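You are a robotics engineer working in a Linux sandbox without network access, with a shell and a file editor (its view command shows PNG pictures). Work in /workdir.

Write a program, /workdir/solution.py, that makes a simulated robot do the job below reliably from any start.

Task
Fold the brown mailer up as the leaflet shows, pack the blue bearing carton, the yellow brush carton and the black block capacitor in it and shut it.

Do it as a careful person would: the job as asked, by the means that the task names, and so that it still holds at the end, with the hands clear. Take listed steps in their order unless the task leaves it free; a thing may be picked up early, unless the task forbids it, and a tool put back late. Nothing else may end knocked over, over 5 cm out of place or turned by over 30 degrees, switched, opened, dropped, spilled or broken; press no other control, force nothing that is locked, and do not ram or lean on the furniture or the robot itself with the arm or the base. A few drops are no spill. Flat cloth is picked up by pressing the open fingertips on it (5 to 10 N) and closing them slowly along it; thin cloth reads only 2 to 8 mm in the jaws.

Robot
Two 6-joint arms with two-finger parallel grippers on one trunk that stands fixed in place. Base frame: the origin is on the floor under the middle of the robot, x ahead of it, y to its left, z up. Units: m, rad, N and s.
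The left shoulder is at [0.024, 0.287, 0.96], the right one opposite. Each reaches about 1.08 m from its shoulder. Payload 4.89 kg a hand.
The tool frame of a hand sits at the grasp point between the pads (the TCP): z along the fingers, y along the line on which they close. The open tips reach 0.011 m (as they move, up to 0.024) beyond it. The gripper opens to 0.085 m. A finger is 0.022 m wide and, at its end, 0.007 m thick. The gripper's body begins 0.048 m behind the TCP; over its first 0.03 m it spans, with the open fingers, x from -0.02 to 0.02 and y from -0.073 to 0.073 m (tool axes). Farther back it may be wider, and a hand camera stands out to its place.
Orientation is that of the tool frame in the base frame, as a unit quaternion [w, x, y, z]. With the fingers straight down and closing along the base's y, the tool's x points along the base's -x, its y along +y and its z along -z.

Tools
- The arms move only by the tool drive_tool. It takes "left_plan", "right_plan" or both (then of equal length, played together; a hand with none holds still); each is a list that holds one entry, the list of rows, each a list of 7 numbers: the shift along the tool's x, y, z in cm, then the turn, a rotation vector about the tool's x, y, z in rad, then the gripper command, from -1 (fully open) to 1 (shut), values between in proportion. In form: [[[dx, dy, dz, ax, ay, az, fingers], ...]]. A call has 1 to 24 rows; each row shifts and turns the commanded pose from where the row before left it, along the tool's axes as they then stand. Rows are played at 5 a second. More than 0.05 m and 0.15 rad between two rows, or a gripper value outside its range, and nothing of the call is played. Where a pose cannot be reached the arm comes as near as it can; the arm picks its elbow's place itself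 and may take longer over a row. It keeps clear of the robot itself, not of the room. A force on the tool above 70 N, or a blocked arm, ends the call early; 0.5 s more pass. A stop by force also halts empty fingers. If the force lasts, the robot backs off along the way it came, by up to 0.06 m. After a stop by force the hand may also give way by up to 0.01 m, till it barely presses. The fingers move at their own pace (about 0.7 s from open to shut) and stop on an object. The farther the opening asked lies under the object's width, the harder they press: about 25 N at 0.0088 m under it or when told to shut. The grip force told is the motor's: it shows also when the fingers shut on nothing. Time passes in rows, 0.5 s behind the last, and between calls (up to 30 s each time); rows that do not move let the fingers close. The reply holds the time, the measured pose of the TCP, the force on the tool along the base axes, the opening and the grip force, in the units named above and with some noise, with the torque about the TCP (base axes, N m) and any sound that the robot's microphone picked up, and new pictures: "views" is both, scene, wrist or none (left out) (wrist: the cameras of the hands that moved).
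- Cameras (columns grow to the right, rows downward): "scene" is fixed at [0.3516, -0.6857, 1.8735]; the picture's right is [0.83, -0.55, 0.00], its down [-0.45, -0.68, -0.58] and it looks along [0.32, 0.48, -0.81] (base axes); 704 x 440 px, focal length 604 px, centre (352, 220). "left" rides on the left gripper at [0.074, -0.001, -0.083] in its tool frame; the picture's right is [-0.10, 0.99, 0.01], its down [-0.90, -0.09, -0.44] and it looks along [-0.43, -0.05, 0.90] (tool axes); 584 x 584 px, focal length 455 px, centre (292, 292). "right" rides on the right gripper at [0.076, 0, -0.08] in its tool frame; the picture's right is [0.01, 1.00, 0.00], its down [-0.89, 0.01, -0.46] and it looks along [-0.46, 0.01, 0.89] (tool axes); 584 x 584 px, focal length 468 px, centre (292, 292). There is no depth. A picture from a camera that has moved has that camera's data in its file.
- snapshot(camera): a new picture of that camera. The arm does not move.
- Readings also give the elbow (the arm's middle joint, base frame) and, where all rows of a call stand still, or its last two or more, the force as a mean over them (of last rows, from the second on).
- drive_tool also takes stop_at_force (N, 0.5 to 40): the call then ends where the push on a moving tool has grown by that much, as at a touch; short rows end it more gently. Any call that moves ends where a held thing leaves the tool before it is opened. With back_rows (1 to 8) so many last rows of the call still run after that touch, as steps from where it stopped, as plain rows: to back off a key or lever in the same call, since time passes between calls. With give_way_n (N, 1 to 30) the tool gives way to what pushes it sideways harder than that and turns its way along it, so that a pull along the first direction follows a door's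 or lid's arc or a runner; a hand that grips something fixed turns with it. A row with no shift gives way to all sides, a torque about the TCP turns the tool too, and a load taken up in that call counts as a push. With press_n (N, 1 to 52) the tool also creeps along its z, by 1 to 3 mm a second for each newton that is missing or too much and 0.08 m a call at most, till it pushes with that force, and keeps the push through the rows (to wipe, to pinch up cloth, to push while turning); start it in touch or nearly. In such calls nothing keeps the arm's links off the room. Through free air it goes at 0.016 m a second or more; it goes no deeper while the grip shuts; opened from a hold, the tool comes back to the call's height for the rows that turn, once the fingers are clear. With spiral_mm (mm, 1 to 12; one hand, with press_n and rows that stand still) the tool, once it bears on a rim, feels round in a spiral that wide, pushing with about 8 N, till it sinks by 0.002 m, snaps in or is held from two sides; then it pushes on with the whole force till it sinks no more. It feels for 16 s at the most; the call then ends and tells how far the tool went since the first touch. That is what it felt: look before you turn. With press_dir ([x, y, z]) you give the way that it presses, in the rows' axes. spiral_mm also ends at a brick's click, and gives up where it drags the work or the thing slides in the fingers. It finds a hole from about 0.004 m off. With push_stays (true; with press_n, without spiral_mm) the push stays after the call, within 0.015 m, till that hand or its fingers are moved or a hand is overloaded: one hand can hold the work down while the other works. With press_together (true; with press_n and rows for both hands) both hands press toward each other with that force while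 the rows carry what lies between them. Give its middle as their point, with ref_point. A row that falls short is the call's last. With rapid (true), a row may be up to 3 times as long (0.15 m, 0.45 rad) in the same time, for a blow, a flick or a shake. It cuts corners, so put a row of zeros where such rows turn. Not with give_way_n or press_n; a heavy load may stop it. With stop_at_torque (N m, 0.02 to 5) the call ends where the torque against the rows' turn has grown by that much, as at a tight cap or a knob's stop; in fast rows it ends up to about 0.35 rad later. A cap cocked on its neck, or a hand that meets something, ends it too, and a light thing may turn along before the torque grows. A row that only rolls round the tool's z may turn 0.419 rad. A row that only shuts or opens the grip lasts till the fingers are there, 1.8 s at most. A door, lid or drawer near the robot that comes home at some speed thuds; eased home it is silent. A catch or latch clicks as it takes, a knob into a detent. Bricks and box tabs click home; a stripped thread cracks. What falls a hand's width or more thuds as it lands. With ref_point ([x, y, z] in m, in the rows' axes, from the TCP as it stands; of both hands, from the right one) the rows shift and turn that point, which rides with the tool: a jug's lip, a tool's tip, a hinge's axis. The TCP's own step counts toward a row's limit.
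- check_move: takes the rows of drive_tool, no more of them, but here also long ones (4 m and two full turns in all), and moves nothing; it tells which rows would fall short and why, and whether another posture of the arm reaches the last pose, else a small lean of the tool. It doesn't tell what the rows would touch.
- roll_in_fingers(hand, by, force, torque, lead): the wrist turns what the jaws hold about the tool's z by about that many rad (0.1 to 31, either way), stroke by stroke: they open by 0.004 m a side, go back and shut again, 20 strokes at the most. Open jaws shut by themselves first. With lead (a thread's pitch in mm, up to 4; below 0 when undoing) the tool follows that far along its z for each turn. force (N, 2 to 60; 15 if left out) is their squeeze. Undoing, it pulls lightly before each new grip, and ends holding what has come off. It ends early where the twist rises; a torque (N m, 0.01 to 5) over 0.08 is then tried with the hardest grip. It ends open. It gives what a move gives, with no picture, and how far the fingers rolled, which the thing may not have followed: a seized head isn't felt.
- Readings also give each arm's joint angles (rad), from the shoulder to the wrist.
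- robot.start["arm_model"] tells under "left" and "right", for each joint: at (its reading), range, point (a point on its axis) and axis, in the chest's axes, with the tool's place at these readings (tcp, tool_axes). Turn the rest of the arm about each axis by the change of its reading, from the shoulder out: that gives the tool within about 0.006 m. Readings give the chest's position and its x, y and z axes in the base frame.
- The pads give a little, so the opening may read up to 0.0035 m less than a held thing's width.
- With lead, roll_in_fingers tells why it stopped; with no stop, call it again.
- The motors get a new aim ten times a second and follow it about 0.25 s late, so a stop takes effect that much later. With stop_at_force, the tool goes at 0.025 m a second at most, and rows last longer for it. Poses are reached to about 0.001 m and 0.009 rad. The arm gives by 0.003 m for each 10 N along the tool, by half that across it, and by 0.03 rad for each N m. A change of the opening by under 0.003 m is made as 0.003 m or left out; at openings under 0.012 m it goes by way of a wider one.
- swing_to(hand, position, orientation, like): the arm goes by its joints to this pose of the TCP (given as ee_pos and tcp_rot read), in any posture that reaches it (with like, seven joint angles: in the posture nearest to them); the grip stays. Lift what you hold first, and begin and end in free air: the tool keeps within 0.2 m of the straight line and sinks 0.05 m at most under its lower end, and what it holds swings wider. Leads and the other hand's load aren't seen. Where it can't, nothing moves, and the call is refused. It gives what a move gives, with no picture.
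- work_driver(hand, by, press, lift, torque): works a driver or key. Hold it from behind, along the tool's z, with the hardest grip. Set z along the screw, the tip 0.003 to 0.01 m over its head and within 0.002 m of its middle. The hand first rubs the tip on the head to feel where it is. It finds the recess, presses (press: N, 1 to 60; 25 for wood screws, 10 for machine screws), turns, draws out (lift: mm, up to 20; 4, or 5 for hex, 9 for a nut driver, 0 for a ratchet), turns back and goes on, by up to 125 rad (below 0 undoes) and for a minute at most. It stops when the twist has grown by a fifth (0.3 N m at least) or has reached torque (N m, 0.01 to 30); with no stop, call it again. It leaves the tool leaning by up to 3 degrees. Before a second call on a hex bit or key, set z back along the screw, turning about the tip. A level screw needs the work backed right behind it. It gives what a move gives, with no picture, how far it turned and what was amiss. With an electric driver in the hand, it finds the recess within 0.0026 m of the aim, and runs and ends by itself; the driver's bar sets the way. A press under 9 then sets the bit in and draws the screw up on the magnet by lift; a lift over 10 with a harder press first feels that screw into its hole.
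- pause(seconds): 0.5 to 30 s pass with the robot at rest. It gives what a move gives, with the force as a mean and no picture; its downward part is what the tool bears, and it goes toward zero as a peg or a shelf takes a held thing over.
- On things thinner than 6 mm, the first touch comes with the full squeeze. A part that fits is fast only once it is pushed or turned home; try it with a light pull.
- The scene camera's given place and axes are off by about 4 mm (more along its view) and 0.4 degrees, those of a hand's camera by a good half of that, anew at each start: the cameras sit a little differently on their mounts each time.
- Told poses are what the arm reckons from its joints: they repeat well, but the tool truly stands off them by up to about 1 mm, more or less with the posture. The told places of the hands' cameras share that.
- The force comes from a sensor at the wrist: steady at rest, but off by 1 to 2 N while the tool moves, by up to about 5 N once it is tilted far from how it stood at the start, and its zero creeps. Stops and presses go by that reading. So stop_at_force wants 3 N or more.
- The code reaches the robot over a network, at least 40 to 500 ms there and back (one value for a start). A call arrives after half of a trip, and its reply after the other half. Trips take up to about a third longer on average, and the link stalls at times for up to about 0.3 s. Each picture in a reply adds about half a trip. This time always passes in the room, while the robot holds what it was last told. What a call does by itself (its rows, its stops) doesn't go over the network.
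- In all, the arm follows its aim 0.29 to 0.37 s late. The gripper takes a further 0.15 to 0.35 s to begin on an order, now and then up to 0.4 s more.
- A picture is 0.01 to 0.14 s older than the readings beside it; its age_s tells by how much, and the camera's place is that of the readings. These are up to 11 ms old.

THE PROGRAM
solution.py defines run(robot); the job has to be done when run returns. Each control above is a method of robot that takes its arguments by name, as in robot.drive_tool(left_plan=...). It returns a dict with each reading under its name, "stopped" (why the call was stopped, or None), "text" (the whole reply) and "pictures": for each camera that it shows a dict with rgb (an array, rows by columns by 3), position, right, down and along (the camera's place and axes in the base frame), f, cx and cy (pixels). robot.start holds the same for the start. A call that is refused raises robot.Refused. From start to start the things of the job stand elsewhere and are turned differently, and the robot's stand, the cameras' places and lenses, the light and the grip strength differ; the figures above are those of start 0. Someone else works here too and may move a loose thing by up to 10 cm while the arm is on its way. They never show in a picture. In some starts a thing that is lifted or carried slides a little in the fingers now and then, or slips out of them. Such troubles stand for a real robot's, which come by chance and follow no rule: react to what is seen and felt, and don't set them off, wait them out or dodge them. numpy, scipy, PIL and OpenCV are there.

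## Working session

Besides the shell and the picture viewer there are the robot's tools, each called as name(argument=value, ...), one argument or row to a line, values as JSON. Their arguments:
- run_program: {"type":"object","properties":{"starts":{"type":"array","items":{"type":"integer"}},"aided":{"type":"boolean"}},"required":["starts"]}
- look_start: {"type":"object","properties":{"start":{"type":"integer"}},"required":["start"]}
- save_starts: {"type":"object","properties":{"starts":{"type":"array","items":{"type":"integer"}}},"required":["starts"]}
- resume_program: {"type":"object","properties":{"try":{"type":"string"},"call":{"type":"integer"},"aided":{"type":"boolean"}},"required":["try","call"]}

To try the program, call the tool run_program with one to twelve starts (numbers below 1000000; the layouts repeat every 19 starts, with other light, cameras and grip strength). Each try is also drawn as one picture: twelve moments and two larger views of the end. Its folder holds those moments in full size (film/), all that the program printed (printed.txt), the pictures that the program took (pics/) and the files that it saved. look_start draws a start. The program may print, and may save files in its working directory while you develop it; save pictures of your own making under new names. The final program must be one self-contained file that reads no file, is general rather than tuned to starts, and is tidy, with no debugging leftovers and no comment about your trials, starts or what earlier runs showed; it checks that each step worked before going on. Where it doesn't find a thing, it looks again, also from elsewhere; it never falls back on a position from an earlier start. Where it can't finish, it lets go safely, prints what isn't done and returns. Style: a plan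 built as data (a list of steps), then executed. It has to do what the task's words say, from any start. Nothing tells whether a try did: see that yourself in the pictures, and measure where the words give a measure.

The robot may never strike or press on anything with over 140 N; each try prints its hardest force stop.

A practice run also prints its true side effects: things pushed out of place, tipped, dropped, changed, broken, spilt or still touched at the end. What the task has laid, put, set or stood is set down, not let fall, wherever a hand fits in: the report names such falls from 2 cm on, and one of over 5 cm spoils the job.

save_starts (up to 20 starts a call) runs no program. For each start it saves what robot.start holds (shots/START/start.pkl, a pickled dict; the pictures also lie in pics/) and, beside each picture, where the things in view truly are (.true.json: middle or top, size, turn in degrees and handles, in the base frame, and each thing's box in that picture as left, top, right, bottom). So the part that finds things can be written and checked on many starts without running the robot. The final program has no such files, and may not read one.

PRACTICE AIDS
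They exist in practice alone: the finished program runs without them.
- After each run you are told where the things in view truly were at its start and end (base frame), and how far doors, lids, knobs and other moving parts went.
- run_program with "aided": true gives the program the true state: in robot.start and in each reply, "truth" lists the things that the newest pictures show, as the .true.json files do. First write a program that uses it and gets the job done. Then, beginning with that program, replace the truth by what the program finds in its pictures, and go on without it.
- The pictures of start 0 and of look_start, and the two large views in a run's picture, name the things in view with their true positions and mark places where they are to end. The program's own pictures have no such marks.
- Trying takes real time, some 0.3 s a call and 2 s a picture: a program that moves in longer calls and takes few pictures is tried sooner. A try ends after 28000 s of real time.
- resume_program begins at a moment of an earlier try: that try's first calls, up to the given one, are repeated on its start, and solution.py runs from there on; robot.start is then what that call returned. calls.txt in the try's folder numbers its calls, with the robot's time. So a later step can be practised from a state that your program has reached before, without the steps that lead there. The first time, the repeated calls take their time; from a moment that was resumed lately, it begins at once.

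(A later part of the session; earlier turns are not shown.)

```bash
cd /workdir && head -c 29000 dev/p5.py
```

```text
# ---------------------------------------------------------------- moves that several steps share

WORK_AREA = shift(750, 0, 730)    # the middle of the space in which the blank is searched for
NEAREST = 612                     # closer than this, a hand on the front wall meets the trunk
LOOKOUT = (-15, 145, 195), (12, 8, 60), OPEN
HIGH_LOOKOUT = (-15, 115, 250), (6, 5, 70), OPEN
ROOM_FOR_FLAP = 275               # from the board to the mailer's middle, with the right flap spread out
ROOM_FOR_WING = 155               # the same once the right wall stands
WELL_SEEN = 130                   # points of the outline that must be found


def station(job, back, left, yaw=0):
    """A place for the mailer, measured from the table's front edge and from the board."""
    frame = job.table @ standing(back, left, 0, yaw)
    frame[0, 3] = max(frame[0, 3], NEAREST)
    return frame


def carry(job, goal):
    """Slide the mailer over the table; both hands go with it."""
    motion = goal @ inv(job.mailer.frame)
    job.mailer = job.mailer._replace(frame=goal)
    job.move({hand: [Pose(motion @ hand.aim.frame, hand.aim.width)] for hand in job.hands}, step=10, twist=.05)


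def locate(job, *hands, measure=()):
    """Update the mailer's place, and measure the named folds, from the scene camera and these hands'."""
    for elsewhere in ((0, 0, 0), (-15, -15, 35), (15, 35, 0)):
        if any(elsewhere):
            job.move({hand: [hand.by(*elsewhere)] for hand in hands})
        views = job.look(*hands)
        mailer = track(views, job.mailer, measure, held=any(hand.holds == 'mailer' for hand in job.hands))
        if agreement(views, mailer) >= WELL_SEEN:
            job.mailer = mailer
            return
    raise Trouble('the mailer cannot be seen')


def inspect(hand, *measure, lookout=LOOKOUT):
    """Draw a free hand back and look at the mailer from there."""
    hand.move(hand.at(*lookout))
    locate(hand.job, hand, measure=measure)


def press_down(job, spots, depth):
    """Press fingertips on flat card, by aiming this much deeper than its face."""
    job.move({hand: [hand.above(40, *spot), hand.above(7, *spot)] for hand, spot in spots.items()}, step=30)
    pressed = {}
    for hand, spot in spots.items():
        frame, width = hand.above(CARD - depth, *spot)
        pressed[hand] = [Pose(shift(*-.12 * depth * hand.outward(frame[:3, 3]), 0) @ frame, width)]
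    job.move(pressed, step=4)


def ease_off(hand, height):
    hand.move(hand.by(0, 0, height, hand.aim.width and min(OPEN, hand.aim.width + 6)), step=4)


def draw_back(hand):
    hand.move(Pose(hand.aim.frame @ shift(0, 0, -90), hand.aim.width), step=10)


def front_wall(job, fold, pitch=0):
    """A frame on the front crease with z up the wall, for the base pitched about its back crease."""
    return (job.mailer.frame @ shift(WALL_CREASE, 0, CORE) @ turn(0, pitch, 0)
            @ shift(-2 * WALL_CREASE, 0, 0) @ turn(0, fold - 90, 0))


def astride_front(hand, fold, height, width, out=66, lean=8):
    return hand.at((0, out, height), (0, lean, 90), width, frame=front_wall(hand.job, fold))


def swing(hand, stops, **options):
    """Take the gripped front wall through these pairs of its own fold and the base's pitch."""
    job = hand.job
    grasp = inv(front_wall(job, *hand.swung)) @ hand.aim.frame
    hand.swung = stops[-1]
    job.mailer = job.mailer.folded({'front': stops[-1][0]})
    hand.move(*(Pose(front_wall(job, *stop) @ grasp, 0) for stop in stops), **options)


def close_on_front(hand, fold, **options):
    hand.move(Pose(hand.aim.frame @ shift(0, 0, finger_reach(hand.aim.width) - finger_reach(0)), 0), **options)
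    hand.swung = fold, 0
    hand.job.mailer = hand.job.mailer.folded({'front': fold})
    hand.holds = 'mailer' if 1.5 < hand.width < 5 else None


def let_go_of_front(hand, *way):
    hand.holds = None
    hand.jaws(30)
    hand.move(*(hand.by(*step) for step in way or ((0, 6, 40), (-10, 30, 70))), step=15)


# ---------------------------------------------------------------- finding the work

def find_blank(job):
    if job.mailer:
        job.move({hand: [Pose(shift(40, 50 * hand.side, 30) @ hand.aim.frame, OPEN)] for hand in job.hands})
    views = job.look(*job.hands)
    roughly = search(views, Mailer(WORK_AREA, FLAT), 320, 48, 10)
    job.mailer = refine(views, roughly, height_doubt=30, calibrate=True)
    for view in views:
        learn_tints(view, job.mailer)
    return agreement(views, job.mailer) >= 2 * WELL_SEEN


def feel_table(job):
    left, right = job.hands
    spot = (55, 0), (10, 0, 0), 0
    right.move(right.at((-60, 260, 250), (0, 0, 0), OPEN, frame=shift(*job.mailer.frame[:3, 3])), step=20)
    left.move(left.above(100, *spot), left.above(18, *spot))
    touched = left.move(left.above(-12, *spot), step=1, touch=4)
    error = left.frame[2, 3] - left.above(CARD, *spot).frame[2, 3]
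    job.mailer = job.mailer.moved(0, 0, error, 0)
    left.move(left.by(0, 0, 60))
    return touched


def survey(job):
    """See the blank from four places, which also tells how the cameras truly sit; then map the table."""
    left, right = job.hands
    centre = shift(*job.mailer.frame[:3, 3])
    rounds = []
    for u, outs, z, lean in ((30, (130, 170), 180, (5, 0, 80)), (-85, (110, 200), 260, (0, 0, 0))):
        job.move({hand: [hand.at((u, out, z), lean, OPEN, frame=centre)] for hand, out in zip(job.hands, outs)})
        rounds.append(job.look(left, right))
    views = sum(rounds, [])
    job.mailer = refine(views, track(rounds[-1], job.mailer), calibrate=True)
    for view in rounds[-1]:
        learn_tints(view, job.mailer)
    edge = find_table_edge(rounds[-1][1:], job.mailer)
    board = None if edge is None else find_board_edge(rounds[-1][2], job.mailer, edge)
    if board is None or min(agreement([view], job.mailer) for seen in rounds for view in seen[1:]) < WELL_SEEN / 2:
        return False
    job.table = edge @ shift(0, board, 0)
    return True


# ---------------------------------------------------------------- front and back walls

def slide_to_edge(job):
    """Slide the blank until its front wall sticks out over the table's edge; the left hand stays on it."""
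    left, right = job.hands
    spots = {left: ((8, 15), (10, 0, 0), 70), right: ((8, 160), (10, 8, 45), 0)}
    job.move({hand: [hand.above(90, *spot)] for hand, spot in spots.items()}, step=25)
    locate(job, left, right)
    press_down(job, spots, 6)
    carry(job, station(job, 62, ROOM_FOR_FLAP))
    ease_off(right, 20)
    inspect(right)
    place = inv(job.table) @ job.mailer.frame
    return 25 < apply(place, (0, -66, 0))[0] < 80 and place[1, 3] > ROOM_FOR_FLAP - 20


def grip_front_wall(job):
    left, right = job.hands
    aside = astride_front(right, 25, 90, 80, out=150)
    right.move(Pose(shift(0, 0, 80) @ aside.frame, 80), astride_front(right, 25, 82, 80))
    right.move(astride_front(right, 25, 45, 80), step=8)
    close_on_front(right, 25, step=6)
    return bool(right.holds)


def fold_back_wall(job):
    """With the lid held down, swing the base up and over, which sets the back wall's crease."""
    left, right = job.hands
    ease_off(left, 30)
    left.move(left.at((110, 130, 170), *LOOKOUT[1:]))
    carry(job, station(job, -15, ROOM_FOR_FLAP - 15, -10))
    locate(job, left)
    press_down(job, {left: ((222, 45), (8, 20, 45), 0)}, 9)
    swing(right, [(max(0, 25 - pitch), pitch) for pitch in range(3, 124, 3)])
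    job.wait(8)
    swing(right, [(0, pitch) for pitch in range(116, 67, -4)])
    ease_off(left, 20)
    left.move(left.at((200, 100, 130), (8, 15, 30)), left.at((120, 230, 170), (15, 0, 10)),
              left.at((-20, 230, 170), (15, 0, 10)))
    swing(right, [(68 - pitch, pitch) for pitch in range(64, -1, -4)] + [(80, 0)])
    job.mailer = job.mailer.folded({'back': 62})
    left.move(left.at(*LOOKOUT))
    carry(job, station(job, 75, ROOM_FOR_FLAP))
    inspect(left, 'back')
    return job.mailer.folds['back'] > 50


def fold_front_wall(job):
    swing(job.right, [(fold, 0) for fold in range(84, 117, 4)])
    job.wait(6)
    swing(job.right, [(fold, 0) for fold in range(110, 89, -5)])
    inspect(job.left)
    return job.right.grips_something


def take_front_wall(job, side):
    """This hand grips the upright front wall, and the other one, if it held it, lets go."""
    hand = job.hand(side)
    if not hand.other.holds:
        inspect(hand)
    hand.move(astride_front(hand, 90, 115, 30, out=82), astride_front(hand, 90, 85, 30, out=72))
    hand.move(astride_front(hand, 90, 45, 30), step=10)
    close_on_front(hand, 90)
    idle = hand.other if hand.holds else hand
    if idle is hand or idle.holds:
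        let_go_of_front(idle)
    inspect(idle)
    return bool(hand.holds)


def shift_tray(job, side, left):
    """This hand, which holds the tray, slides it to this distance from the board."""
    goal = station(job, 80, left)
    carry(job, goal)
    inspect(job.hand(side).other)
    return distance(job.mailer.frame, goal) < 12


# ---------------------------------------------------------------- ears and side walls

def fold_back_ear(job, side):
    hand, ear = job.hand(side), f'{side} back ear'
    slope = job.mailer.folds['back']

    def at(ahead, out, spin, up_wall, lift=0):
        u, z = up_wall * cos(slope) - ahead * sin(slope), up_wall * sin(slope) + ahead * cos(slope)
        return hand.at((WALL_CREASE + u, EAR_CREASE + out, z + lift), (slope - 48, 10, spin), 0, (0, 0, -8))

    sweep = [(0, 62, 30, 31), (-9, 49, 30, 34), (-7, 44, 30, 33), (3, 40, 22, 30), (13, 32, 10, 28),
             (21, 21, 0, 21), (31, 14, 0, 15), (35, 7, 0, 11), (34, -2, 0, 9), (30, -8, 0, 9)]
    way = [at(*stop) for stop in sweep]
    hand.jaws(0)
    hand.move(at(20, 62, 30, 31, 55), way[0], step=25)
    hand.move(*way[1:3], step=4)
    hand.move(*way[3:], step=6)
    job.wait(2)
    hand.move(*way[-2:5:-1], at(33, 30, 0, 25), at(45, 34, 0, 25, 55), step=10)
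    job.mailer = job.mailer.folded({ear: 75})
    inspect(hand, ear)
    return job.mailer.folds[ear] > 55


def fold_front_ear(job, side):
    hand, ear = job.hand(side), f'{side} front ear'

    def at(fold, lift=0):
        along = np.interp(fold, (0, 60, 110, 140), (34, 28, 25, 27))
        behind = CORE + FINGER_HALF_WIDTH * abs(cos(fold)) + 13 * abs(sin(fold))
        u, out = along * sin(fold) - behind * cos(fold), along * cos(fold) + behind * sin(fold)
        return hand.at((u - WALL_CREASE, EAR_CREASE + out, 42 + lift), (0, 10, 0), 0, (0, 0, -8))

    hand.jaws(0)
    hand.move(at(-12, 55), at(-12), step=20)
    hand.move(*map(at, range(0, 141, 10)))
    job.wait(2)
    hand.move(*map(at, range(125, 60, -15)), at(60, 60))
    job.mailer = job.mailer.folded({ear: 75})
    inspect(hand, ear)
    return job.mailer.folds[ear] > 55


def lift_side_flap(job, side):
    """Tip the tray to get a finger under the side flap, and bend the flap up until it stays off the table."""
    hand, flap = job.hand(side), f'{side} outer'

    def at(u, out, z):
        return hand.at((u, out, z), (40, 0, 90), 0, (0, -TIP_THICKNESS, 0))

    def under(fold):
        return at(-22, SIDE_CREASE + 125 * cos(fold) + 11.8 * sin(fold), CORE + 125 * sin(fold) - 18 * cos(fold))

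    def on_front_wall(lift):
        return hand.at((-WALL_CREASE, 72, CORE + HEIGHT + lift), (0, 8, 50))

    hand.jaws(0)
    hand.move(hand.at((-50, 200, 110), (25, 0, 70)), at(-70, 222, 40))
    swing(hand.other, [(90, pitch) for pitch in range(5, 26, 5)], step=6)
    hand.move(at(-55, 222, 15), at(-22, 222, 15), step=8)
    swing(hand.other, [(90, pitch) for pitch in (20, 15, 10, 5, -.5)], step=6)
    hand.move(*map(under, range(15, 96, 5)))
    job.wait(3)
    hand.move(*map(under, range(85, 24, -10)))
    job.mailer = job.mailer.folded({flap: 37})
    hand.move(hand.by(-55, 0, 0), at(-80, 215, 110), hand.at((-75, 150, 130), (20, 0, 70)), on_front_wall(30))
    hand.move(on_front_wall(-1), on_front_wall(10), step=5)    # sets the tray level, should it have tilted in the grip
    hand.move(on_front_wall(70))
    inspect(hand, flap)
    return job.mailer.folds[flap] > 30


def roll_side_wall(job, side):
    """Stand the flap up, roll its inner half over the ears and down, and pinch it until its tab clicks in."""
    hand = job.hand(side)
    clicks = job.clicks

    def inner_finger(out, z, width=62, lean=10):
        return hand.at((0, out, z), (0, lean, 0), width, (0, width / 2 + 3.5, -9.5))

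    def rolling(angle, radius):
        return inner_finger(SIDE_CREASE + radius * cos(angle) + 10.9 * sin(angle),
                            CORE + HEIGHT + radius * sin(angle) - 10.9 * cos(angle))

    def astride(out, z, width):
        return hand.at((0, out, z), (0, 0, 0), width)

    hand.move(hand.at((-5, 235, 170), (5, 0, 10), 62), inner_finger(250, 125, lean=5), inner_finger(245, 85))
    hand.move(*(inner_finger(SIDE_CREASE + 147 * cos(fold) + 7, CORE + 147 * sin(fold) - 13)
                for fold in range(35, 91, 5)), step=15)
    hand.move(*map(rolling, range(100, 181, 10), np.linspace(63, 53, 9)))
    hand.move(inner_finger(45, 70), inner_finger(45, 55), inner_finger(50, 45, 54), step=5)
    hand.move(inner_finger(62, 40, 37, 8), astride(85, 20, 31), astride(85, 11, 31), step=4)
    hand.move(*(astride(100 - width / 2, 15.5 - width / 6, width) for width in np.repeat(range(27, 11, -3), 3)),
              step=3)
    hand.move(astride(95, 13, 0))
    thickness = hand.width
    hand.jaws(20)
    hand.move(hand.by(0, 0, 80), step=10)
    hand.move(hand.at((0, 92, 90), (5, 0, 0)))
    hand.move(hand.at((0, 92, 67), (5, 0, 0)), step=3)
    hand.move(hand.by(0, 0, 50))
    job.mailer = job.mailer.folded({f'{side} {part}': 90
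                                    for part in ('outer', 'rim', 'inner', 'front ear', 'back ear')})
    inspect(hand, f'{side} outer')
    return job.clicks > clicks and thickness < 11.5 and job.mailer.folds[f'{side} outer'] > 83


def set_tray_free(job, side):
    hand = job.hand(side)
    let_go_of_front(hand)
    inspect(hand, 'front')
    return job.mailer.folds['front'] > 80


# ---------------------------------------------------------------- packing

GRIP_HEIGHT = 6.5       # of the fingertips over a thing's underside
WRIST_REACH = 905       # from the shoulder; for things beyond it the hand leans outward
WRIST_TO_TIPS = 265
END_TILT = 22           # keeps the knuckles clear of the side wall at the tray's ends
END_SLOT = 52           # |v| of a thing at one of the tray's ends
OVERVIEWS = (((0, 60, 260), (10, 0, 0)), ((190, 50, 260), (5, 0, 85)), ((110, -20, 250), (5, -10, 0)),
             ((110, -90, 280), (0, 0, 50)))


def over_block(hand, block, height, width):
    """The pose with the jaws across a block and the tips this far over its underside."""
    yaw = bearing(block.frame[:2, 0])
    yaw = (yaw + 35) % 90 - 35 if block.length - block.width < 5 else (yaw + 70) % 180 - 70
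    away = block.frame[:2, 3] - hand.shoulder
    beyond = norm(away) - WRIST_REACH + (height + 45) ** 2 / 1600
    lean = np.degrees(np.arcsin(np.clip(beyond / WRIST_TO_TIPS, 0, .7)))
    askew = bearing(away) - yaw
    pose = hand.at((0, 0, height), (lean * cos(askew), -hand.side * lean * sin(askew), 0), block.width,
                   frame=standing(*block.frame[:3, 3], yaw))
    return pose._replace(width=width)


def hover_over(hand, colour):
    """Find the thing and bring the hand over it; returns it as seen from there, or None if it has gone."""
    job = hand.job
    for place, lean in OVERVIEWS:
        hand.move(hand.at(place, lean, OPEN, frame=job.table))
        block = find_thing(job.view(hand), colour, job.table)
        if block:
            hand.move(over_block(hand, block, 200, OPEN), over_block(hand, block, 95, OPEN))
            view = job.view(hand)
            block = fit_block(view, block.frame, colour)
            return block if block.clarity > CLEAR / 2 and colour_of(view, block) in (colour, None) else None
    raise Trouble(f'the {colour} thing cannot be found')


def offset_in_jaws(hand, block):
    """How far the middle of the gripped block lies ahead of the fingertips."""
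    tips = standing(*apply(hand.frame, (0, 0, finger_reach(hand.width))), bearing(hand.frame[:2, 1]) - 90)
    offset, _, clarity = fit_span(hand.job.view(hand), tips @ shift(0, 0, -GRIP_HEIGHT), block.length, block.width, 30)
    return offset if clarity > CLEAR / 2 else 0


def pick(hand, block):
    """Grip the block low by the middle of its long sides and lift it; tells whether that worked."""
    def at(height, width):
        return over_block(hand, block, height, width)

    def squeezes(width):
        hand.move(at(GRIP_HEIGHT, width), step=4)
        hand.job.wait(.5)
        return hand.width > width + 3

    loose = block.width + 14
    hand.jaws(loose)
    hand.move(at(28, loose), step=20)
    if not hand.move(at(GRIP_HEIGHT, loose), step=3, touch=5):
        if any(squeezes(block.width - less) for less in (4.5, 8, 11.5)) and abs(offset_in_jaws(hand, block)) < 10:
            hand.holds = 'thing'
            hand.move(at(32, hand.aim.width), step=8)
            return True
        hand.jaws(loose)
    hand.move(at(150, loose), step=20)
    return False


def set_in_tray(hand, block, pitch):
    """Lift the thing over the side wall and set it down where there is room: at an end, else in the middle."""
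    job = hand.job
    width, tight, offset = hand.width, hand.aim.width, np.clip(offset_in_jaws(hand, block), -14, 14)
    end = max((1, -1, 0), key=lambda slot: min([40, *(abs(slot * END_SLOT - v) for v in job.packed)]))
    toward = end or 1

    def level(out, z, opening=tight):
        return hand.at((2 - offset, out, z), (pitch, 0, 0), opening)

    def inside(height, tilt, inset, opening=tight):
        """The thing's lower edge that faces the tray's middle is at this height over the floor."""
        edge = toward * (36 - inset if end else -width / 2)
        frame = job.mailer.frame @ shift(2 - offset, edge, CARD + height) @ turn(end * tilt * END_TILT, 0, 0)
        return Pose(hand.at((0, hand.side * toward * width / 2, GRIP_HEIGHT), (pitch, 0, 0), width,
                            frame=frame).frame, opening)

    hand.move(level(175, 92), level(0, 92), step=20)
    hand.move(inside(50, .6, 4), step=12)
    if not hand.move(inside(15, 1, 0), step=5, touch=5):
        hand.move(inside(-2, 1, 0), step=2, touch=4)
    hand.holds = None
    hand.jaws(width + 7)
    job.wait(.5)
    hand.move(inside(18, 1, 2, width + 7), inside(55, .6, 8, width + 7), level(0, 105, width + 7), step=10)


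def lies_in_tray(hand, colour):
    """Look for the thing in the tray, and note where it lies."""
    job = hand.job
    floor = job.mailer.frame @ shift(0, 0, CARD)
    for place in ((25, 0, 130), (25, 30, 160), (25, -30, 160)):
        hand.move(hand.at(place, (0, 0, 0), OPEN))
        view = job.view(hand)
        for block in find_blocks(view, colour, floor, (-28, 28), (-78, 78)):
            v = apply(inv(floor), block.frame[:3, 3])[1]
            if colour_of(view, block) in (colour, None) and all(abs(v - other) > 20 for other in job.packed):
                job.packed.append(v)
                return True
    return False


def pack(job, colour):
    left, right = job.hands
    left.move(left.at(*LOOKOUT))
    block = hover_over(right, colour)
    if not block or not pick(right, block):
        return False
    pitch = -np.degrees(np.arcsin(right.aim.frame[2, 0]))
    right.move(*(right.at((-15, out, 45), (pitch, 0, 0), right.aim.width) for out in (245, 180)), step=20)
    locate(job, left)
    left.move(left.at((-60, 260, 200), (15, 0, 30), OPEN))
    try:
        set_in_tray(right, block, pitch)
    except Slipped:
        draw_back(right)
    packed = lies_in_tray(right, colour)
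    right.move(right.at((-10, 60, 170), (0, 0, 0), OPEN), right.at((-10, 220, 220), (0, 0, 30), OPEN))
    return packed


# ---------------------------------------------------------------- shutting

SHUT = 85    # the least that the cameras read for a lid that is down


def stand_lid_up(job):
    """Draw the lid forward by its top edge; the back ears then hold it upright in the side walls."""
    hand = job.right
    slope = job.mailer.folds['back']

    def behind_edge(fold, lift=0):
        return hand.at((WALL_CREASE + CORE + 214.5 * cos(fold), 58, CORE + 214.5 * sin(fold) + lift),
                       (10, 8, 90), 56, (0, -28, -17))

    hand.move(hand.at((0, 150, 225), (10, 8, 70), 56), behind_edge(80, 45), behind_edge(slope - 4, 40),
              behind_edge(slope - 4))
    hand.move(*map(behind_edge, np.linspace(slope, 95, 16)))
    hand.move(behind_edge(86), step=5)
    hand.move(behind_edge(86, 45))
    job.mailer = job.mailer.folded({'back': 90})
    inspect(hand, 'back', lookout=HIGH_LOOKOUT)
    return job.mailer.folds['back'] > 85


def fold_wing(job, side):
    hand, wing = job.hand(side), f'{side} wing'

    def at(fold, along, lift=0):
        behind = CORE + FINGER_HALF_WIDTH * abs(cos(fold)) + 11 * abs(sin(fold))
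        u, out = behind * cos(fold) - along * sin(fold), behind * sin(fold) + along * cos(fold)
        lean = 25, np.interp(fold, (60, 130), (10, 22)), 0
        return hand.at((39.5 + u, WING_CREASE + out, 113 + lift), lean, 0, (0, 0, -6))

    hand.jaws(0)
    hand.move(hand.at((35, 160, 225), (15, 10, 45)), at(-12, 55, 50), at(-12, 52), step=25)
    hand.move(*(at(fold, np.interp(fold, (0, 60, 100, 160), (52, 42, 38, 42))) for fold in range(0, 161, 10)))
    job.wait(5)
    hand.move(*(at(fold, 38) for fold in range(150, 69, -15)), at(70, 42, 60), at(70, 42, 115))
    job.mailer = job.mailer.folded({wing: 90})
    inspect(hand, wing, lookout=HIGH_LOOKOUT)
    return job.mailer.folds[wing] > 80


def take_front_beside_wing(job):
    """The right hand takes over the front wall, upright and inside of its folded wing."""
    left, right = job.hands
    if left.holds:
        let_go_of_front(left)
    inspect(left, lookout=HIGH_LOOKOUT)
    right.move(right.at((-70, 115, 230), (0, 0, 80), 30), right.at((-70, 55, 150), (0, 0, 90), 30),
               astride_front(right, 90, 115, 30, 55, 0), astride_front(right, 90, 85, 30, 55, 0))
    right.move(astride_front(right, 90, 45, 30, 55, 0), step=10)
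    close_on_front(right, 90)
    if not right.holds:
        let_go_of_front(right, (0, 0, 40), (-40, 0, 60))
    locate(job, left)
    return bool(right.holds)


def hold_side_wall(job):
    """The right hand leaves the front wall, and the left one pins the tray down by its side wall."""
    left, right = job.hands
    if right.holds:
        let_go_of_front(right, (0, 0, 40), (-40, 0, 60), (-40, 60, 110))
        right.move(right.at((-60, 115, 240), (0, 0, 80), 30), right.at(*HIGH_LOOKOUT))
    left.move(left.at(*HIGH_LOOKOUT))
    locate(job, left, right)

    def on_rim(out, z):
        return left.at((0, out, z), (0, 25, 90), 54, (-FINGER_HALF_WIDTH, 0, 0))

    left.move(left.at((-10, 160, 240), (10, 10, 60), 54), left.at((0, 150, 150), (5, 20, 80), 54),
              on_rim(110, 110), on_rim(92, 84))
    free = left.reading('contact_force')[2]
    left.move(on_rim(93, 63), step=3)
    return left.reading('contact_force')[2] - free > 8


def on_tuck(lid, slant, along, off=0):
    """(u, z) of a point on the tuck flap, for the lid's and the flap's angles from upright."""
    return (np.array([WALL_CREASE - LID_DEPTH * sin(lid), CORE + HEIGHT + LID_DEPTH * cos(lid)])
            + along * np.array([-sin(slant), cos(slant)]) + off * np.array([cos(slant), sin(slant)]))


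def bend_tuck(job):
    """Grip the tuck flap and lean it forward, which starts its crease."""
    hand = job.right

    def gripping(lid, slant, along, width=0):
        u, z = on_tuck(lid, slant, along)
        return hand.at((u, 10, z), (slant, 0, 90), width)

    hand.move(hand.at((40, 10, 240), (0, 0, 90), 40))
    hand.move(hand.at((40, 10, 188), (0, 0, 90), 40))
    hand.jaws(0)
    hand.move(*(gripping(min(5, slant / 4), slant, 36) for slant in range(5, 61, 5)))
    job.wait(2)
    hand.move(*(gripping(2, slant, 36) for slant in (50, 40, 32)))
    hand.jaws(40)
    hand.move(gripping(2, 32, 85, 40), gripping(2, 25, 105, 40))
    job.mailer = job.mailer.folded({'lid': 2, 'tuck': 27})
    inspect(hand, 'tuck', lookout=HIGH_LOOKOUT)
    return job.mailer.folds['tuck'] > 18


def crease_tuck(job):
    """Push the flap down by its edge, so that it stays bent but keeps the spring that holds the lid shut."""
    hand = job.right
    start = job.mailer.folds['back'] - 90 + job.mailer.folds['lid'] + job.mailer.folds['tuck']

    def on_edge(lid, slant, lift=0):
        u, z = on_tuck(lid, slant, TUCK_DEPTH, CORE) + (14, lift) if slant < 90 else on_tuck(lid, slant, 50, CORE)
        return hand.at((u, 10, z), (0, 0, 0), 0, (-FINGER_HALF_WIDTH, 0, 0))

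    hand.jaws(0)
    hand.move(on_edge(2, start, 30), on_edge(2, start, 8))
    hand.move(*(on_edge(np.interp(slant, (start, start + 20), (2, 6)), slant) for slant in np.linspace(start, 125, 25)),
              *(on_edge(4, slant) for slant in range(115, 50, -10)), hand.at((10, 10, 200), (0, 0, 0)))
    job.mailer = job.mailer.folded({'lid': 3, 'tuck': 60})
    inspect(hand, 'tuck', lookout=HIGH_LOOKOUT)
    return job.mailer.folds['tuck'] > 48


def shut_lid(job):
    """Pinch flap and lid into a tent, turn it till the flap is behind the front wall, and press the lid home."""
    hand = job.right

    def between(front, rear):
        (u, z), gap = (front + rear) / 2, rear - front
        return hand.at((u, 10, z), (bearing(gap), 0, 90), norm(gap))

    def on_lid(lid, back):
        return on_tuck(lid, lid, -back, CORE)

    def level(lid, slant, along, spare):
        front = on_tuck(lid, slant, along, CORE)
        return between(front, np.array([on_tuck(lid, 0, 0)[0] + spare, front[1]]))

    def tent(lid, tuck=125, back=34):
        return between(on_tuck(lid, lid + tuck, 40, CORE), on_lid(lid, back))

    def pushing(lid, lean, width):
        return between(on_lid(lid, 34) - width * np.array([cos(lean), sin(lean)]), on_lid(lid, 34))

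    hand.move(hand.at((20, 10, 220), (0, 0, 90), 50), level(4, 50, 50, 14))
    hand.move(level(5, 70, 44, 10), level(5, 90, 42, 8), level(7, 110, 42, 5), step=5)
    hand.move(tent(12, 114, 24), tent(18, 122, 30), tent(25), step=4)
    hand.move(*map(tent, range(28, 47, 3)), step=4)
    hand.move(*map(tent, range(49, 59, 3)), step=4)
    hand.move(pushing(63, 22, 42), pushing(70, 12, 44), pushing(78, 4, 44), pushing(86, -3, 42),
              pushing(94, -5, 40), step=3)
    hand.move(pushing(104, -5, 40), step=3)
    job.wait(10)
    hand.move(hand.by(0, 0, 40, 46), step=2)
    job.mailer = job.mailer.folded({'lid': 90, 'tuck': 90, 'left wing': 90, 'right wing': 90})
    inspect(hand, 'lid', 'tuck')
    return job.mailer.folds['lid'] > 65 and job.mailer.folds['lid'] + job.mailer.folds['tuck'] > 165


def press_lid_home(job):
    """Press the lid down by its front edge if it has sprung back."""
    hand = job.right
    if job.mailer.folds['lid'] < SHUT:
        hand.move(*(hand.at((-15, 10, z), (0, 0, 90)) for z in (160, 105)))
        hand.move(hand.at((-15, 10, HEIGHT - 2), (0, 0, 90)), step=2)
        job.wait(15)
        ease_off(hand, 30)
        inspect(hand, 'lid')
    return job.mailer.folds['lid'] >= SHUT


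def clear_hands(job):
    left, right = job.hands
    ease_off(left, 25)
    left.move(left.by(0, 20, 30), left.at(*LOOKOUT))
    job.wait(5)
    locate(job, left, right, measure=('lid',))
    return job.mailer.folds['lid'] >= SHUT


# ---------------------------------------------------------------- the plan

# An action returns whether what it then saw and felt shows that it worked.
Step = namedtuple('Step', 'text action arguments tries')

PLAN = [
    Step('find the flat mailer', find_blank, (), 3),
    Step('feel the height of the table', feel_table, (), 3),
    Step('survey the table', survey, (), 3),
    Step('slide the front wall over the edge', slide_to_edge, (), 4),
    Step('grip the front wall', grip_front_wall, (), 1),
    Step('fold up the back wall', fold_back_wall, (), 1),
    Step('fold up the front wall', fold_front_wall, (), 1),
    Step('fold in the left back ear', fold_back_ear, ('left',), 3),
    Step('fold in the left front ear', fold_front_ear, ('left',), 3),
    Step('pass the mailer to the left hand', take_front_wall, ('left',), 3),
    Step('fold in the right back ear', fold_back_ear, ('right',), 3),
    Step('fold in the right front ear', fold_front_ear, ('right',), 3),
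    Step('lift the right side flap', lift_side_flap, ('right',), 3),
    Step('roll the right side wall in', roll_side_wall, ('right',), 1),
    Step('make room at the left', shift_tray, ('left', ROOM_FOR_WING), 2),
    Step('pass the mailer to the right hand', take_front_wall, ('right',), 3),
    Step('lift the left side flap', lift_side_flap, ('left',), 3),
    Step('roll the left side wall in', roll_side_wall, ('left',), 1),
    Step('make room beside the board', shift_tray, ('right', ROOM
```

```bash
cd /workdir && tail -n 75 dev/p5.py; cat dev/p3.py
```

```text
PLAN = [
    Step('find the flat mailer', find_blank, (), 3),
    Step('feel the height of the table', feel_table, (), 3),
    Step('survey the table', survey, (), 3),
    Step('slide the front wall over the edge', slide_to_edge, (), 4),
    Step('grip the front wall', grip_front_wall, (), 1),
    Step('fold up the back wall', fold_back_wall, (), 1),
    Step('fold up the front wall', fold_front_wall, (), 1),
    Step('fold in the left back ear', fold_back_ear, ('left',), 3),
    Step('fold in the left front ear', fold_front_ear, ('left',), 3),
    Step('pass the mailer to the left hand', take_front_wall, ('left',), 3),
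    Step('fold in the right back ear', fold_back_ear, ('right',), 3),
    Step('fold in the right front ear', fold_front_ear, ('right',), 3),
    Step('lift the right side flap', lift_side_flap, ('right',), 3),
    Step('roll the right side wall in', roll_side_wall, ('right',), 1),
    Step('make room at the left', shift_tray, ('left', ROOM_FOR_WING), 2),
    Step('pass the mailer to the right hand', take_front_wall, ('right',), 3),
    Step('lift the left side flap', lift_side_flap, ('left',), 3),
    Step('roll the left side wall in', roll_side_wall, ('left',), 1),
    Step('make room beside the board', shift_tray, ('right', ROOM_FOR_FLAP), 2),
    Step('let the tray stand by itself', set_tray_free, ('right',), 1),
    Step('pack the yellow brush carton', pack, ('yellow',), 4),
    Step('pack the black block capacitor', pack, ('black',), 4),
    Step('pack the blue bearing carton', pack, ('blue',), 4),
    Step('take the tray in the left hand', take_front_wall, ('left',), 3),
    Step('bring the tray between the hands', shift_tray, ('left', ROOM_FOR_WING + 30), 2),
    Step('stand the lid up', stand_lid_up, (), 3),
    Step('fold in the right wing', fold_wing, ('right',), 3),
    Step('take the tray in the right hand', take_front_beside_wing, (), 3),
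    Step('fold in the left wing', fold_wing, ('left',), 3),
    Step('hold the tray by its side wall', hold_side_wall, (), 1),
    Step('bend the tuck flap', bend_tuck, (), 2),
    Step('crease the tuck flap', crease_tuck, (), 3),
    Step('shut the lid', shut_lid, (), 1),
    Step('press the lid home', press_lid_home, (), 2),
    Step('take the hands away', clear_hands, (), 1),
]


def perform(job, step):
    for _ in range(step.tries):
        try:
            if step.action(job, *step.arguments):
                return
        except Slipped:
            continue
    raise Trouble('its check failed')


def let_go(job):
    """Set down what is carried, open the hands and draw them back from the work."""
    for hand in job.hands:
        try:
            if hand.holds == 'thing':
                hand.move(hand.by(0, 0, -120), step=3, touch=5)
            hand.holds = None
            if hand.aim.width < OPEN:
                hand.jaws(min(OPEN, hand.width + 10))
                draw_back(hand)
        except (Trouble, Slipped, job.robot.Refused) as why:
            print(f'The {hand.name} hand could not draw back: {why}')


def run(robot):
    job = Job(robot)
    for number, step in enumerate(PLAN):
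        try:
            perform(job, step)
        except (Trouble, robot.Refused) as why:
            let_go(job)
            print(f'Stopped at "{step.text}": {why}.')
            print('Not done:', '; '.join(rest.text for rest in PLAN[number:]))
            return
    print('The mailer is folded, packed and shut.')


# ---------------------------------------------------------------- seeing the table and the things

BOARD_HEIGHT = 9.5
THING_HEIGHT = 16
ROUGH_SIZES = {'yellow': (56, 36.5), 'black': (46.5, 32), 'blue': (44, 44)}
SIZE_DOUBT = .15
CLEAR = .3    # the least clarity of a real thing's edges

Block = namedtuple('Block', 'frame length width clarity')


def plane(frame, us, vs, z):
    """A grid of places in a frame."""
    return apply(frame, np.stack(np.meshgrid(us, vs, z, indexing='ij'), -1)[:, :, 0])


def brownness(view, places, mailer=None):
    """0 where the table shows and 1 on card or wood; NaN where the hand or the given mailer is in the way."""
    hidden = view.hidden | (cv2.dilate(coverage(view, mailer.panel_frames()), np.ones((9, 9))) if mailer else 0)
    card, table = view.camera.card[0], view.camera.table[0]
    pixels = view.pixels(places)
    seen = view.shows(pixels) & (sample(np.uint8(hidden), pixels) == 0)
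    return np.where(seen, (sample(view.tint, pixels)[..., 0] - table) / (card - table), np.nan)


def find_table_edge(views, mailer):
    """A frame on the table's front edge, before the mailer, with u pointing into the table; or None."""
    us, vs = np.arange(-290, 70, 2), np.arange(-450, 330, 6)
    lines = []
    for yaw in np.arange(-20, 20.1, .5):
        frame = standing(*mailer.frame[:3, 3], yaw)
        brown = np.hstack([brownness(view, plane(frame, us, vs, 0), mailer) for view in views])
        ends = (brown[:-8] > .3) & (brown[3:-5] > .25) & (brown[5:-3] < .25) & (brown[8:] < .25)
        lines.append((ends.sum(1).max(), frame @ shift(us[4 + ends.sum(1).argmax()], 0, 0)))
    score, edge = max(lines, key=lambda line: line[0])
    return edge if score > 15 else None


def find_board_edge(view, mailer, edge):
    """Where the board begins in the table's front part, as v in the frame of the table's edge; or None."""
    vs = np.arange(-120, -480, -3)
    wood = brownness(view, plane(edge, np.arange(10, 215, 3), vs, BOARD_HEIGHT), mailer) > .75
    board = cv2.morphologyEx(np.uint8(wood), cv2.MORPH_OPEN, np.ones((4, 4))).sum(0) > 3
    return vs[board.argmax()] if board.any() else None


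def shades(view, places):
    """Logarithmic colours at a grid of places, in which a step is the same in light and in shadow."""
    pixels = view.pixels(places)
    seen = view.shows(pixels) & (sample(np.uint8(view.hidden), pixels) == 0)
    return np.where(seen[..., None], np.log(sample(view.colour, pixels) + 10), np.nan)


def hues(view, places):
    """Brown, from table (0) to card (1); cool, from yellow (below 0) to blue; and lightness."""
    shade = shades(view, places)
    odd, warm = shade[..., ::2] - shade[..., 1:2] - view.camera.table, view.camera.card - view.camera.table
    return odd @ warm / norm(warm) ** 2, odd @ (-warm[1], warm[0]) / norm(warm), shade[..., 1]


def ground(view, places):
    """Where the bare table shows, and where wood or card."""
    brown, cool, _ = hues(view, places)
    return (abs(brown) < .3) & (abs(cool) < .12), (brown > .7) & (abs(cool + .1) < .22)


def likely_blocks(view, floor, us, vs):
    """Frames on this part of a floor that have straight edges on four sides, the clearest first."""
    middle = floor @ shift(np.mean(us), np.mean(vs), 0)
    radius = np.hypot(np.ptp(us), np.ptp(vs)) / 2 + 35
    line = np.arange(-radius, radius, 2)
    to_one_side = np.uint8(np.arange(-34, 35, 2) > 12)[:, None]
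    found = []
    for yaw in range(0, 90, 6):
        frame = middle @ turn(0, 0, yaw)
        plan = shades(view, plane(frame, line, line, THING_HEIGHT))
        sides = []
        for quarter in range(4):
            steps = np.nan_to_num(norm(np.gradient(np.rot90(plan, quarter), axis=0), axis=-1))
            sides.append(np.rot90(cv2.dilate(cv2.erode(steps, np.ones((1, 10))), to_one_side), -quarter))
        score = cv2.GaussianBlur(np.prod(np.maximum(sides, 0), 0) ** .25, (0, 0), 2)
        for i, j in np.argwhere((score == cv2.dilate(score, np.ones((15, 15)))) & (score > .06)):
            spot = frame @ shift(line[i], line[j], 0)
            u, v, _ = apply(inv(floor), spot[:3, 3])
            if us[0] < u < us[1] and vs[0] < v < vs[1]:
                found.append((score[i, j], spot))
    spots = []
    for _, spot in sorted(found, key=lambda entry: -entry[0]):
        spots += [spot] if all(distance(spot, better) > 20 for better in spots) else []
    return spots[:15]


def side_profile(view, facing, reaches, span):
    """How clearly a block's straight side shows at each of these distances ahead of a frame."""
    outermost = 0 if apply(inv(facing), view.frame[:3, 3])[0] > reaches.mean() else THING_HEIGHT
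    blur = max(1, 2 * view.grain(facing[:3, 3]))

    def lines(beyond, z):
        return plane(facing, reaches + beyond, np.linspace(-.35, .35, 15) * span, z)

    profile = 0
    for z in (THING_HEIGHT, outermost):
        steps = norm(shades(view, lines(blur, z)) - shades(view, lines(-blur, z)), axis=-1)
        profile += np.sort(np.nan_to_num(steps))[:, 2] ** .5 / 2
    bare_inside = np.any(ground(view, lines(-1.5 - blur, THING_HEIGHT)), 0).mean(1)
    bare_outside = np.any(ground(view, lines(1.5 + blur, outermost)), 0).mean(1)
    return profile ** 2 * (.2 + .8 * bare_outside) * (1 - .5 * bare_inside)


def fit_span(view, frame, usual, across, play):
    """Two opposite sides about this far apart along a frame's u: their middle, their distance, their clarity."""
    reaches = usual / 2 + np.arange(-play, play + .1, .5)
    pairs = np.outer(*(side_profile(view, frame @ turn(0, 0, yaw), reaches, across) for yaw in (0, 180)))
    pairs *= abs(np.add.outer(reaches, reaches) / usual - 1) < SIZE_DOUBT
    ahead, behind = (reaches[i] for i in np.unravel_index(pairs.argmax(), pairs.shape))
    return (ahead - behind) / 2, ahead + behind, pairs.max() ** .5


def fit_block(view, spot, colour):
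    """The block of about this thing's size that best fits the edges around a spot."""
    def fitted(frame, play):
        length, width = ROUGH_SIZES[colour]
        middle, sizes, clarity = zip(fit_span(view, frame, length, width, play),
                                     fit_span(view, frame @ turn(0, 0, 90), width, length, play))
        return Block(frame @ shift(*middle, 0), *sizes, np.prod(clarity) ** .5)

    for yaws, play in ((range(-6, 7, 2), 18), (range(-4, 5), 7), (range(-2, 3), 6)):
        block = max((fitted(spot @ turn(0, 0, yaw), play) for yaw in yaws), key=lambda fit: fit.clarity)
        spot = block.frame
    return block


def find_blocks(view, colour, floor, us, vs):
    """The blocks of about this thing's size on part of a floor, the clearest first."""
    blocks = [fit_block(view, spot @ turn(0, 0, yaw), colour)
              for spot in likely_blocks(view, floor, us, vs) for yaw in (0, 90)]
    return sorted((block for block in blocks if block.clarity > CLEAR), key=lambda block: -block.clarity)


def ring(block, margin, z):
    """Places all round a block, this far outside its sides."""
    rim = np.pad(np.zeros((7, 7), bool), 1, constant_values=True)
    us, vs = (np.linspace(-1, 1, 9) * (size / 2 + margin) for size in (block.length, block.width))
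    return plane(block.frame, us, vs, z)[rim][None]


def colour_of(view, block):
    """The colour of a block's top, or None. Glare bleaches the yellow one, which is then told by its shape."""
    brown, cool, light = np.nanmedian(hues(view, ring(block, -3, THING_HEIGHT)), (1, 2))
    lighter = light - np.nanmedian(hues(view, ring(block, 15, THING_HEIGHT / 2))[2])
    bleached = lighter > .15 and block.length > 1.38 * block.width
    if brown < -.1 and cool > .15:
        return 'blue'
    return 'yellow' if cool < -.3 or bleached else 'black' if lighter < -.2 and cool > 0 else None


def find_thing(view, colour, table):
    """The thing of this colour on the board or on the table around it, or None."""
    for block in find_blocks(view, colour, table @ shift(0, 0, BOARD_HEIGHT), (0, 460), (-230, 170)):
        on_table, on_wood = np.mean(ground(view, ring(block, 15, THING_HEIGHT / 2)), (1, 2))
        if colour_of(view, block) == colour and on_table + on_wood > .5:
            lower = BOARD_HEIGHT if on_table > 3 * on_wood else 0
            return fit_block(view, block.frame @ shift(0, 0, -lower), colour)
    return None
```

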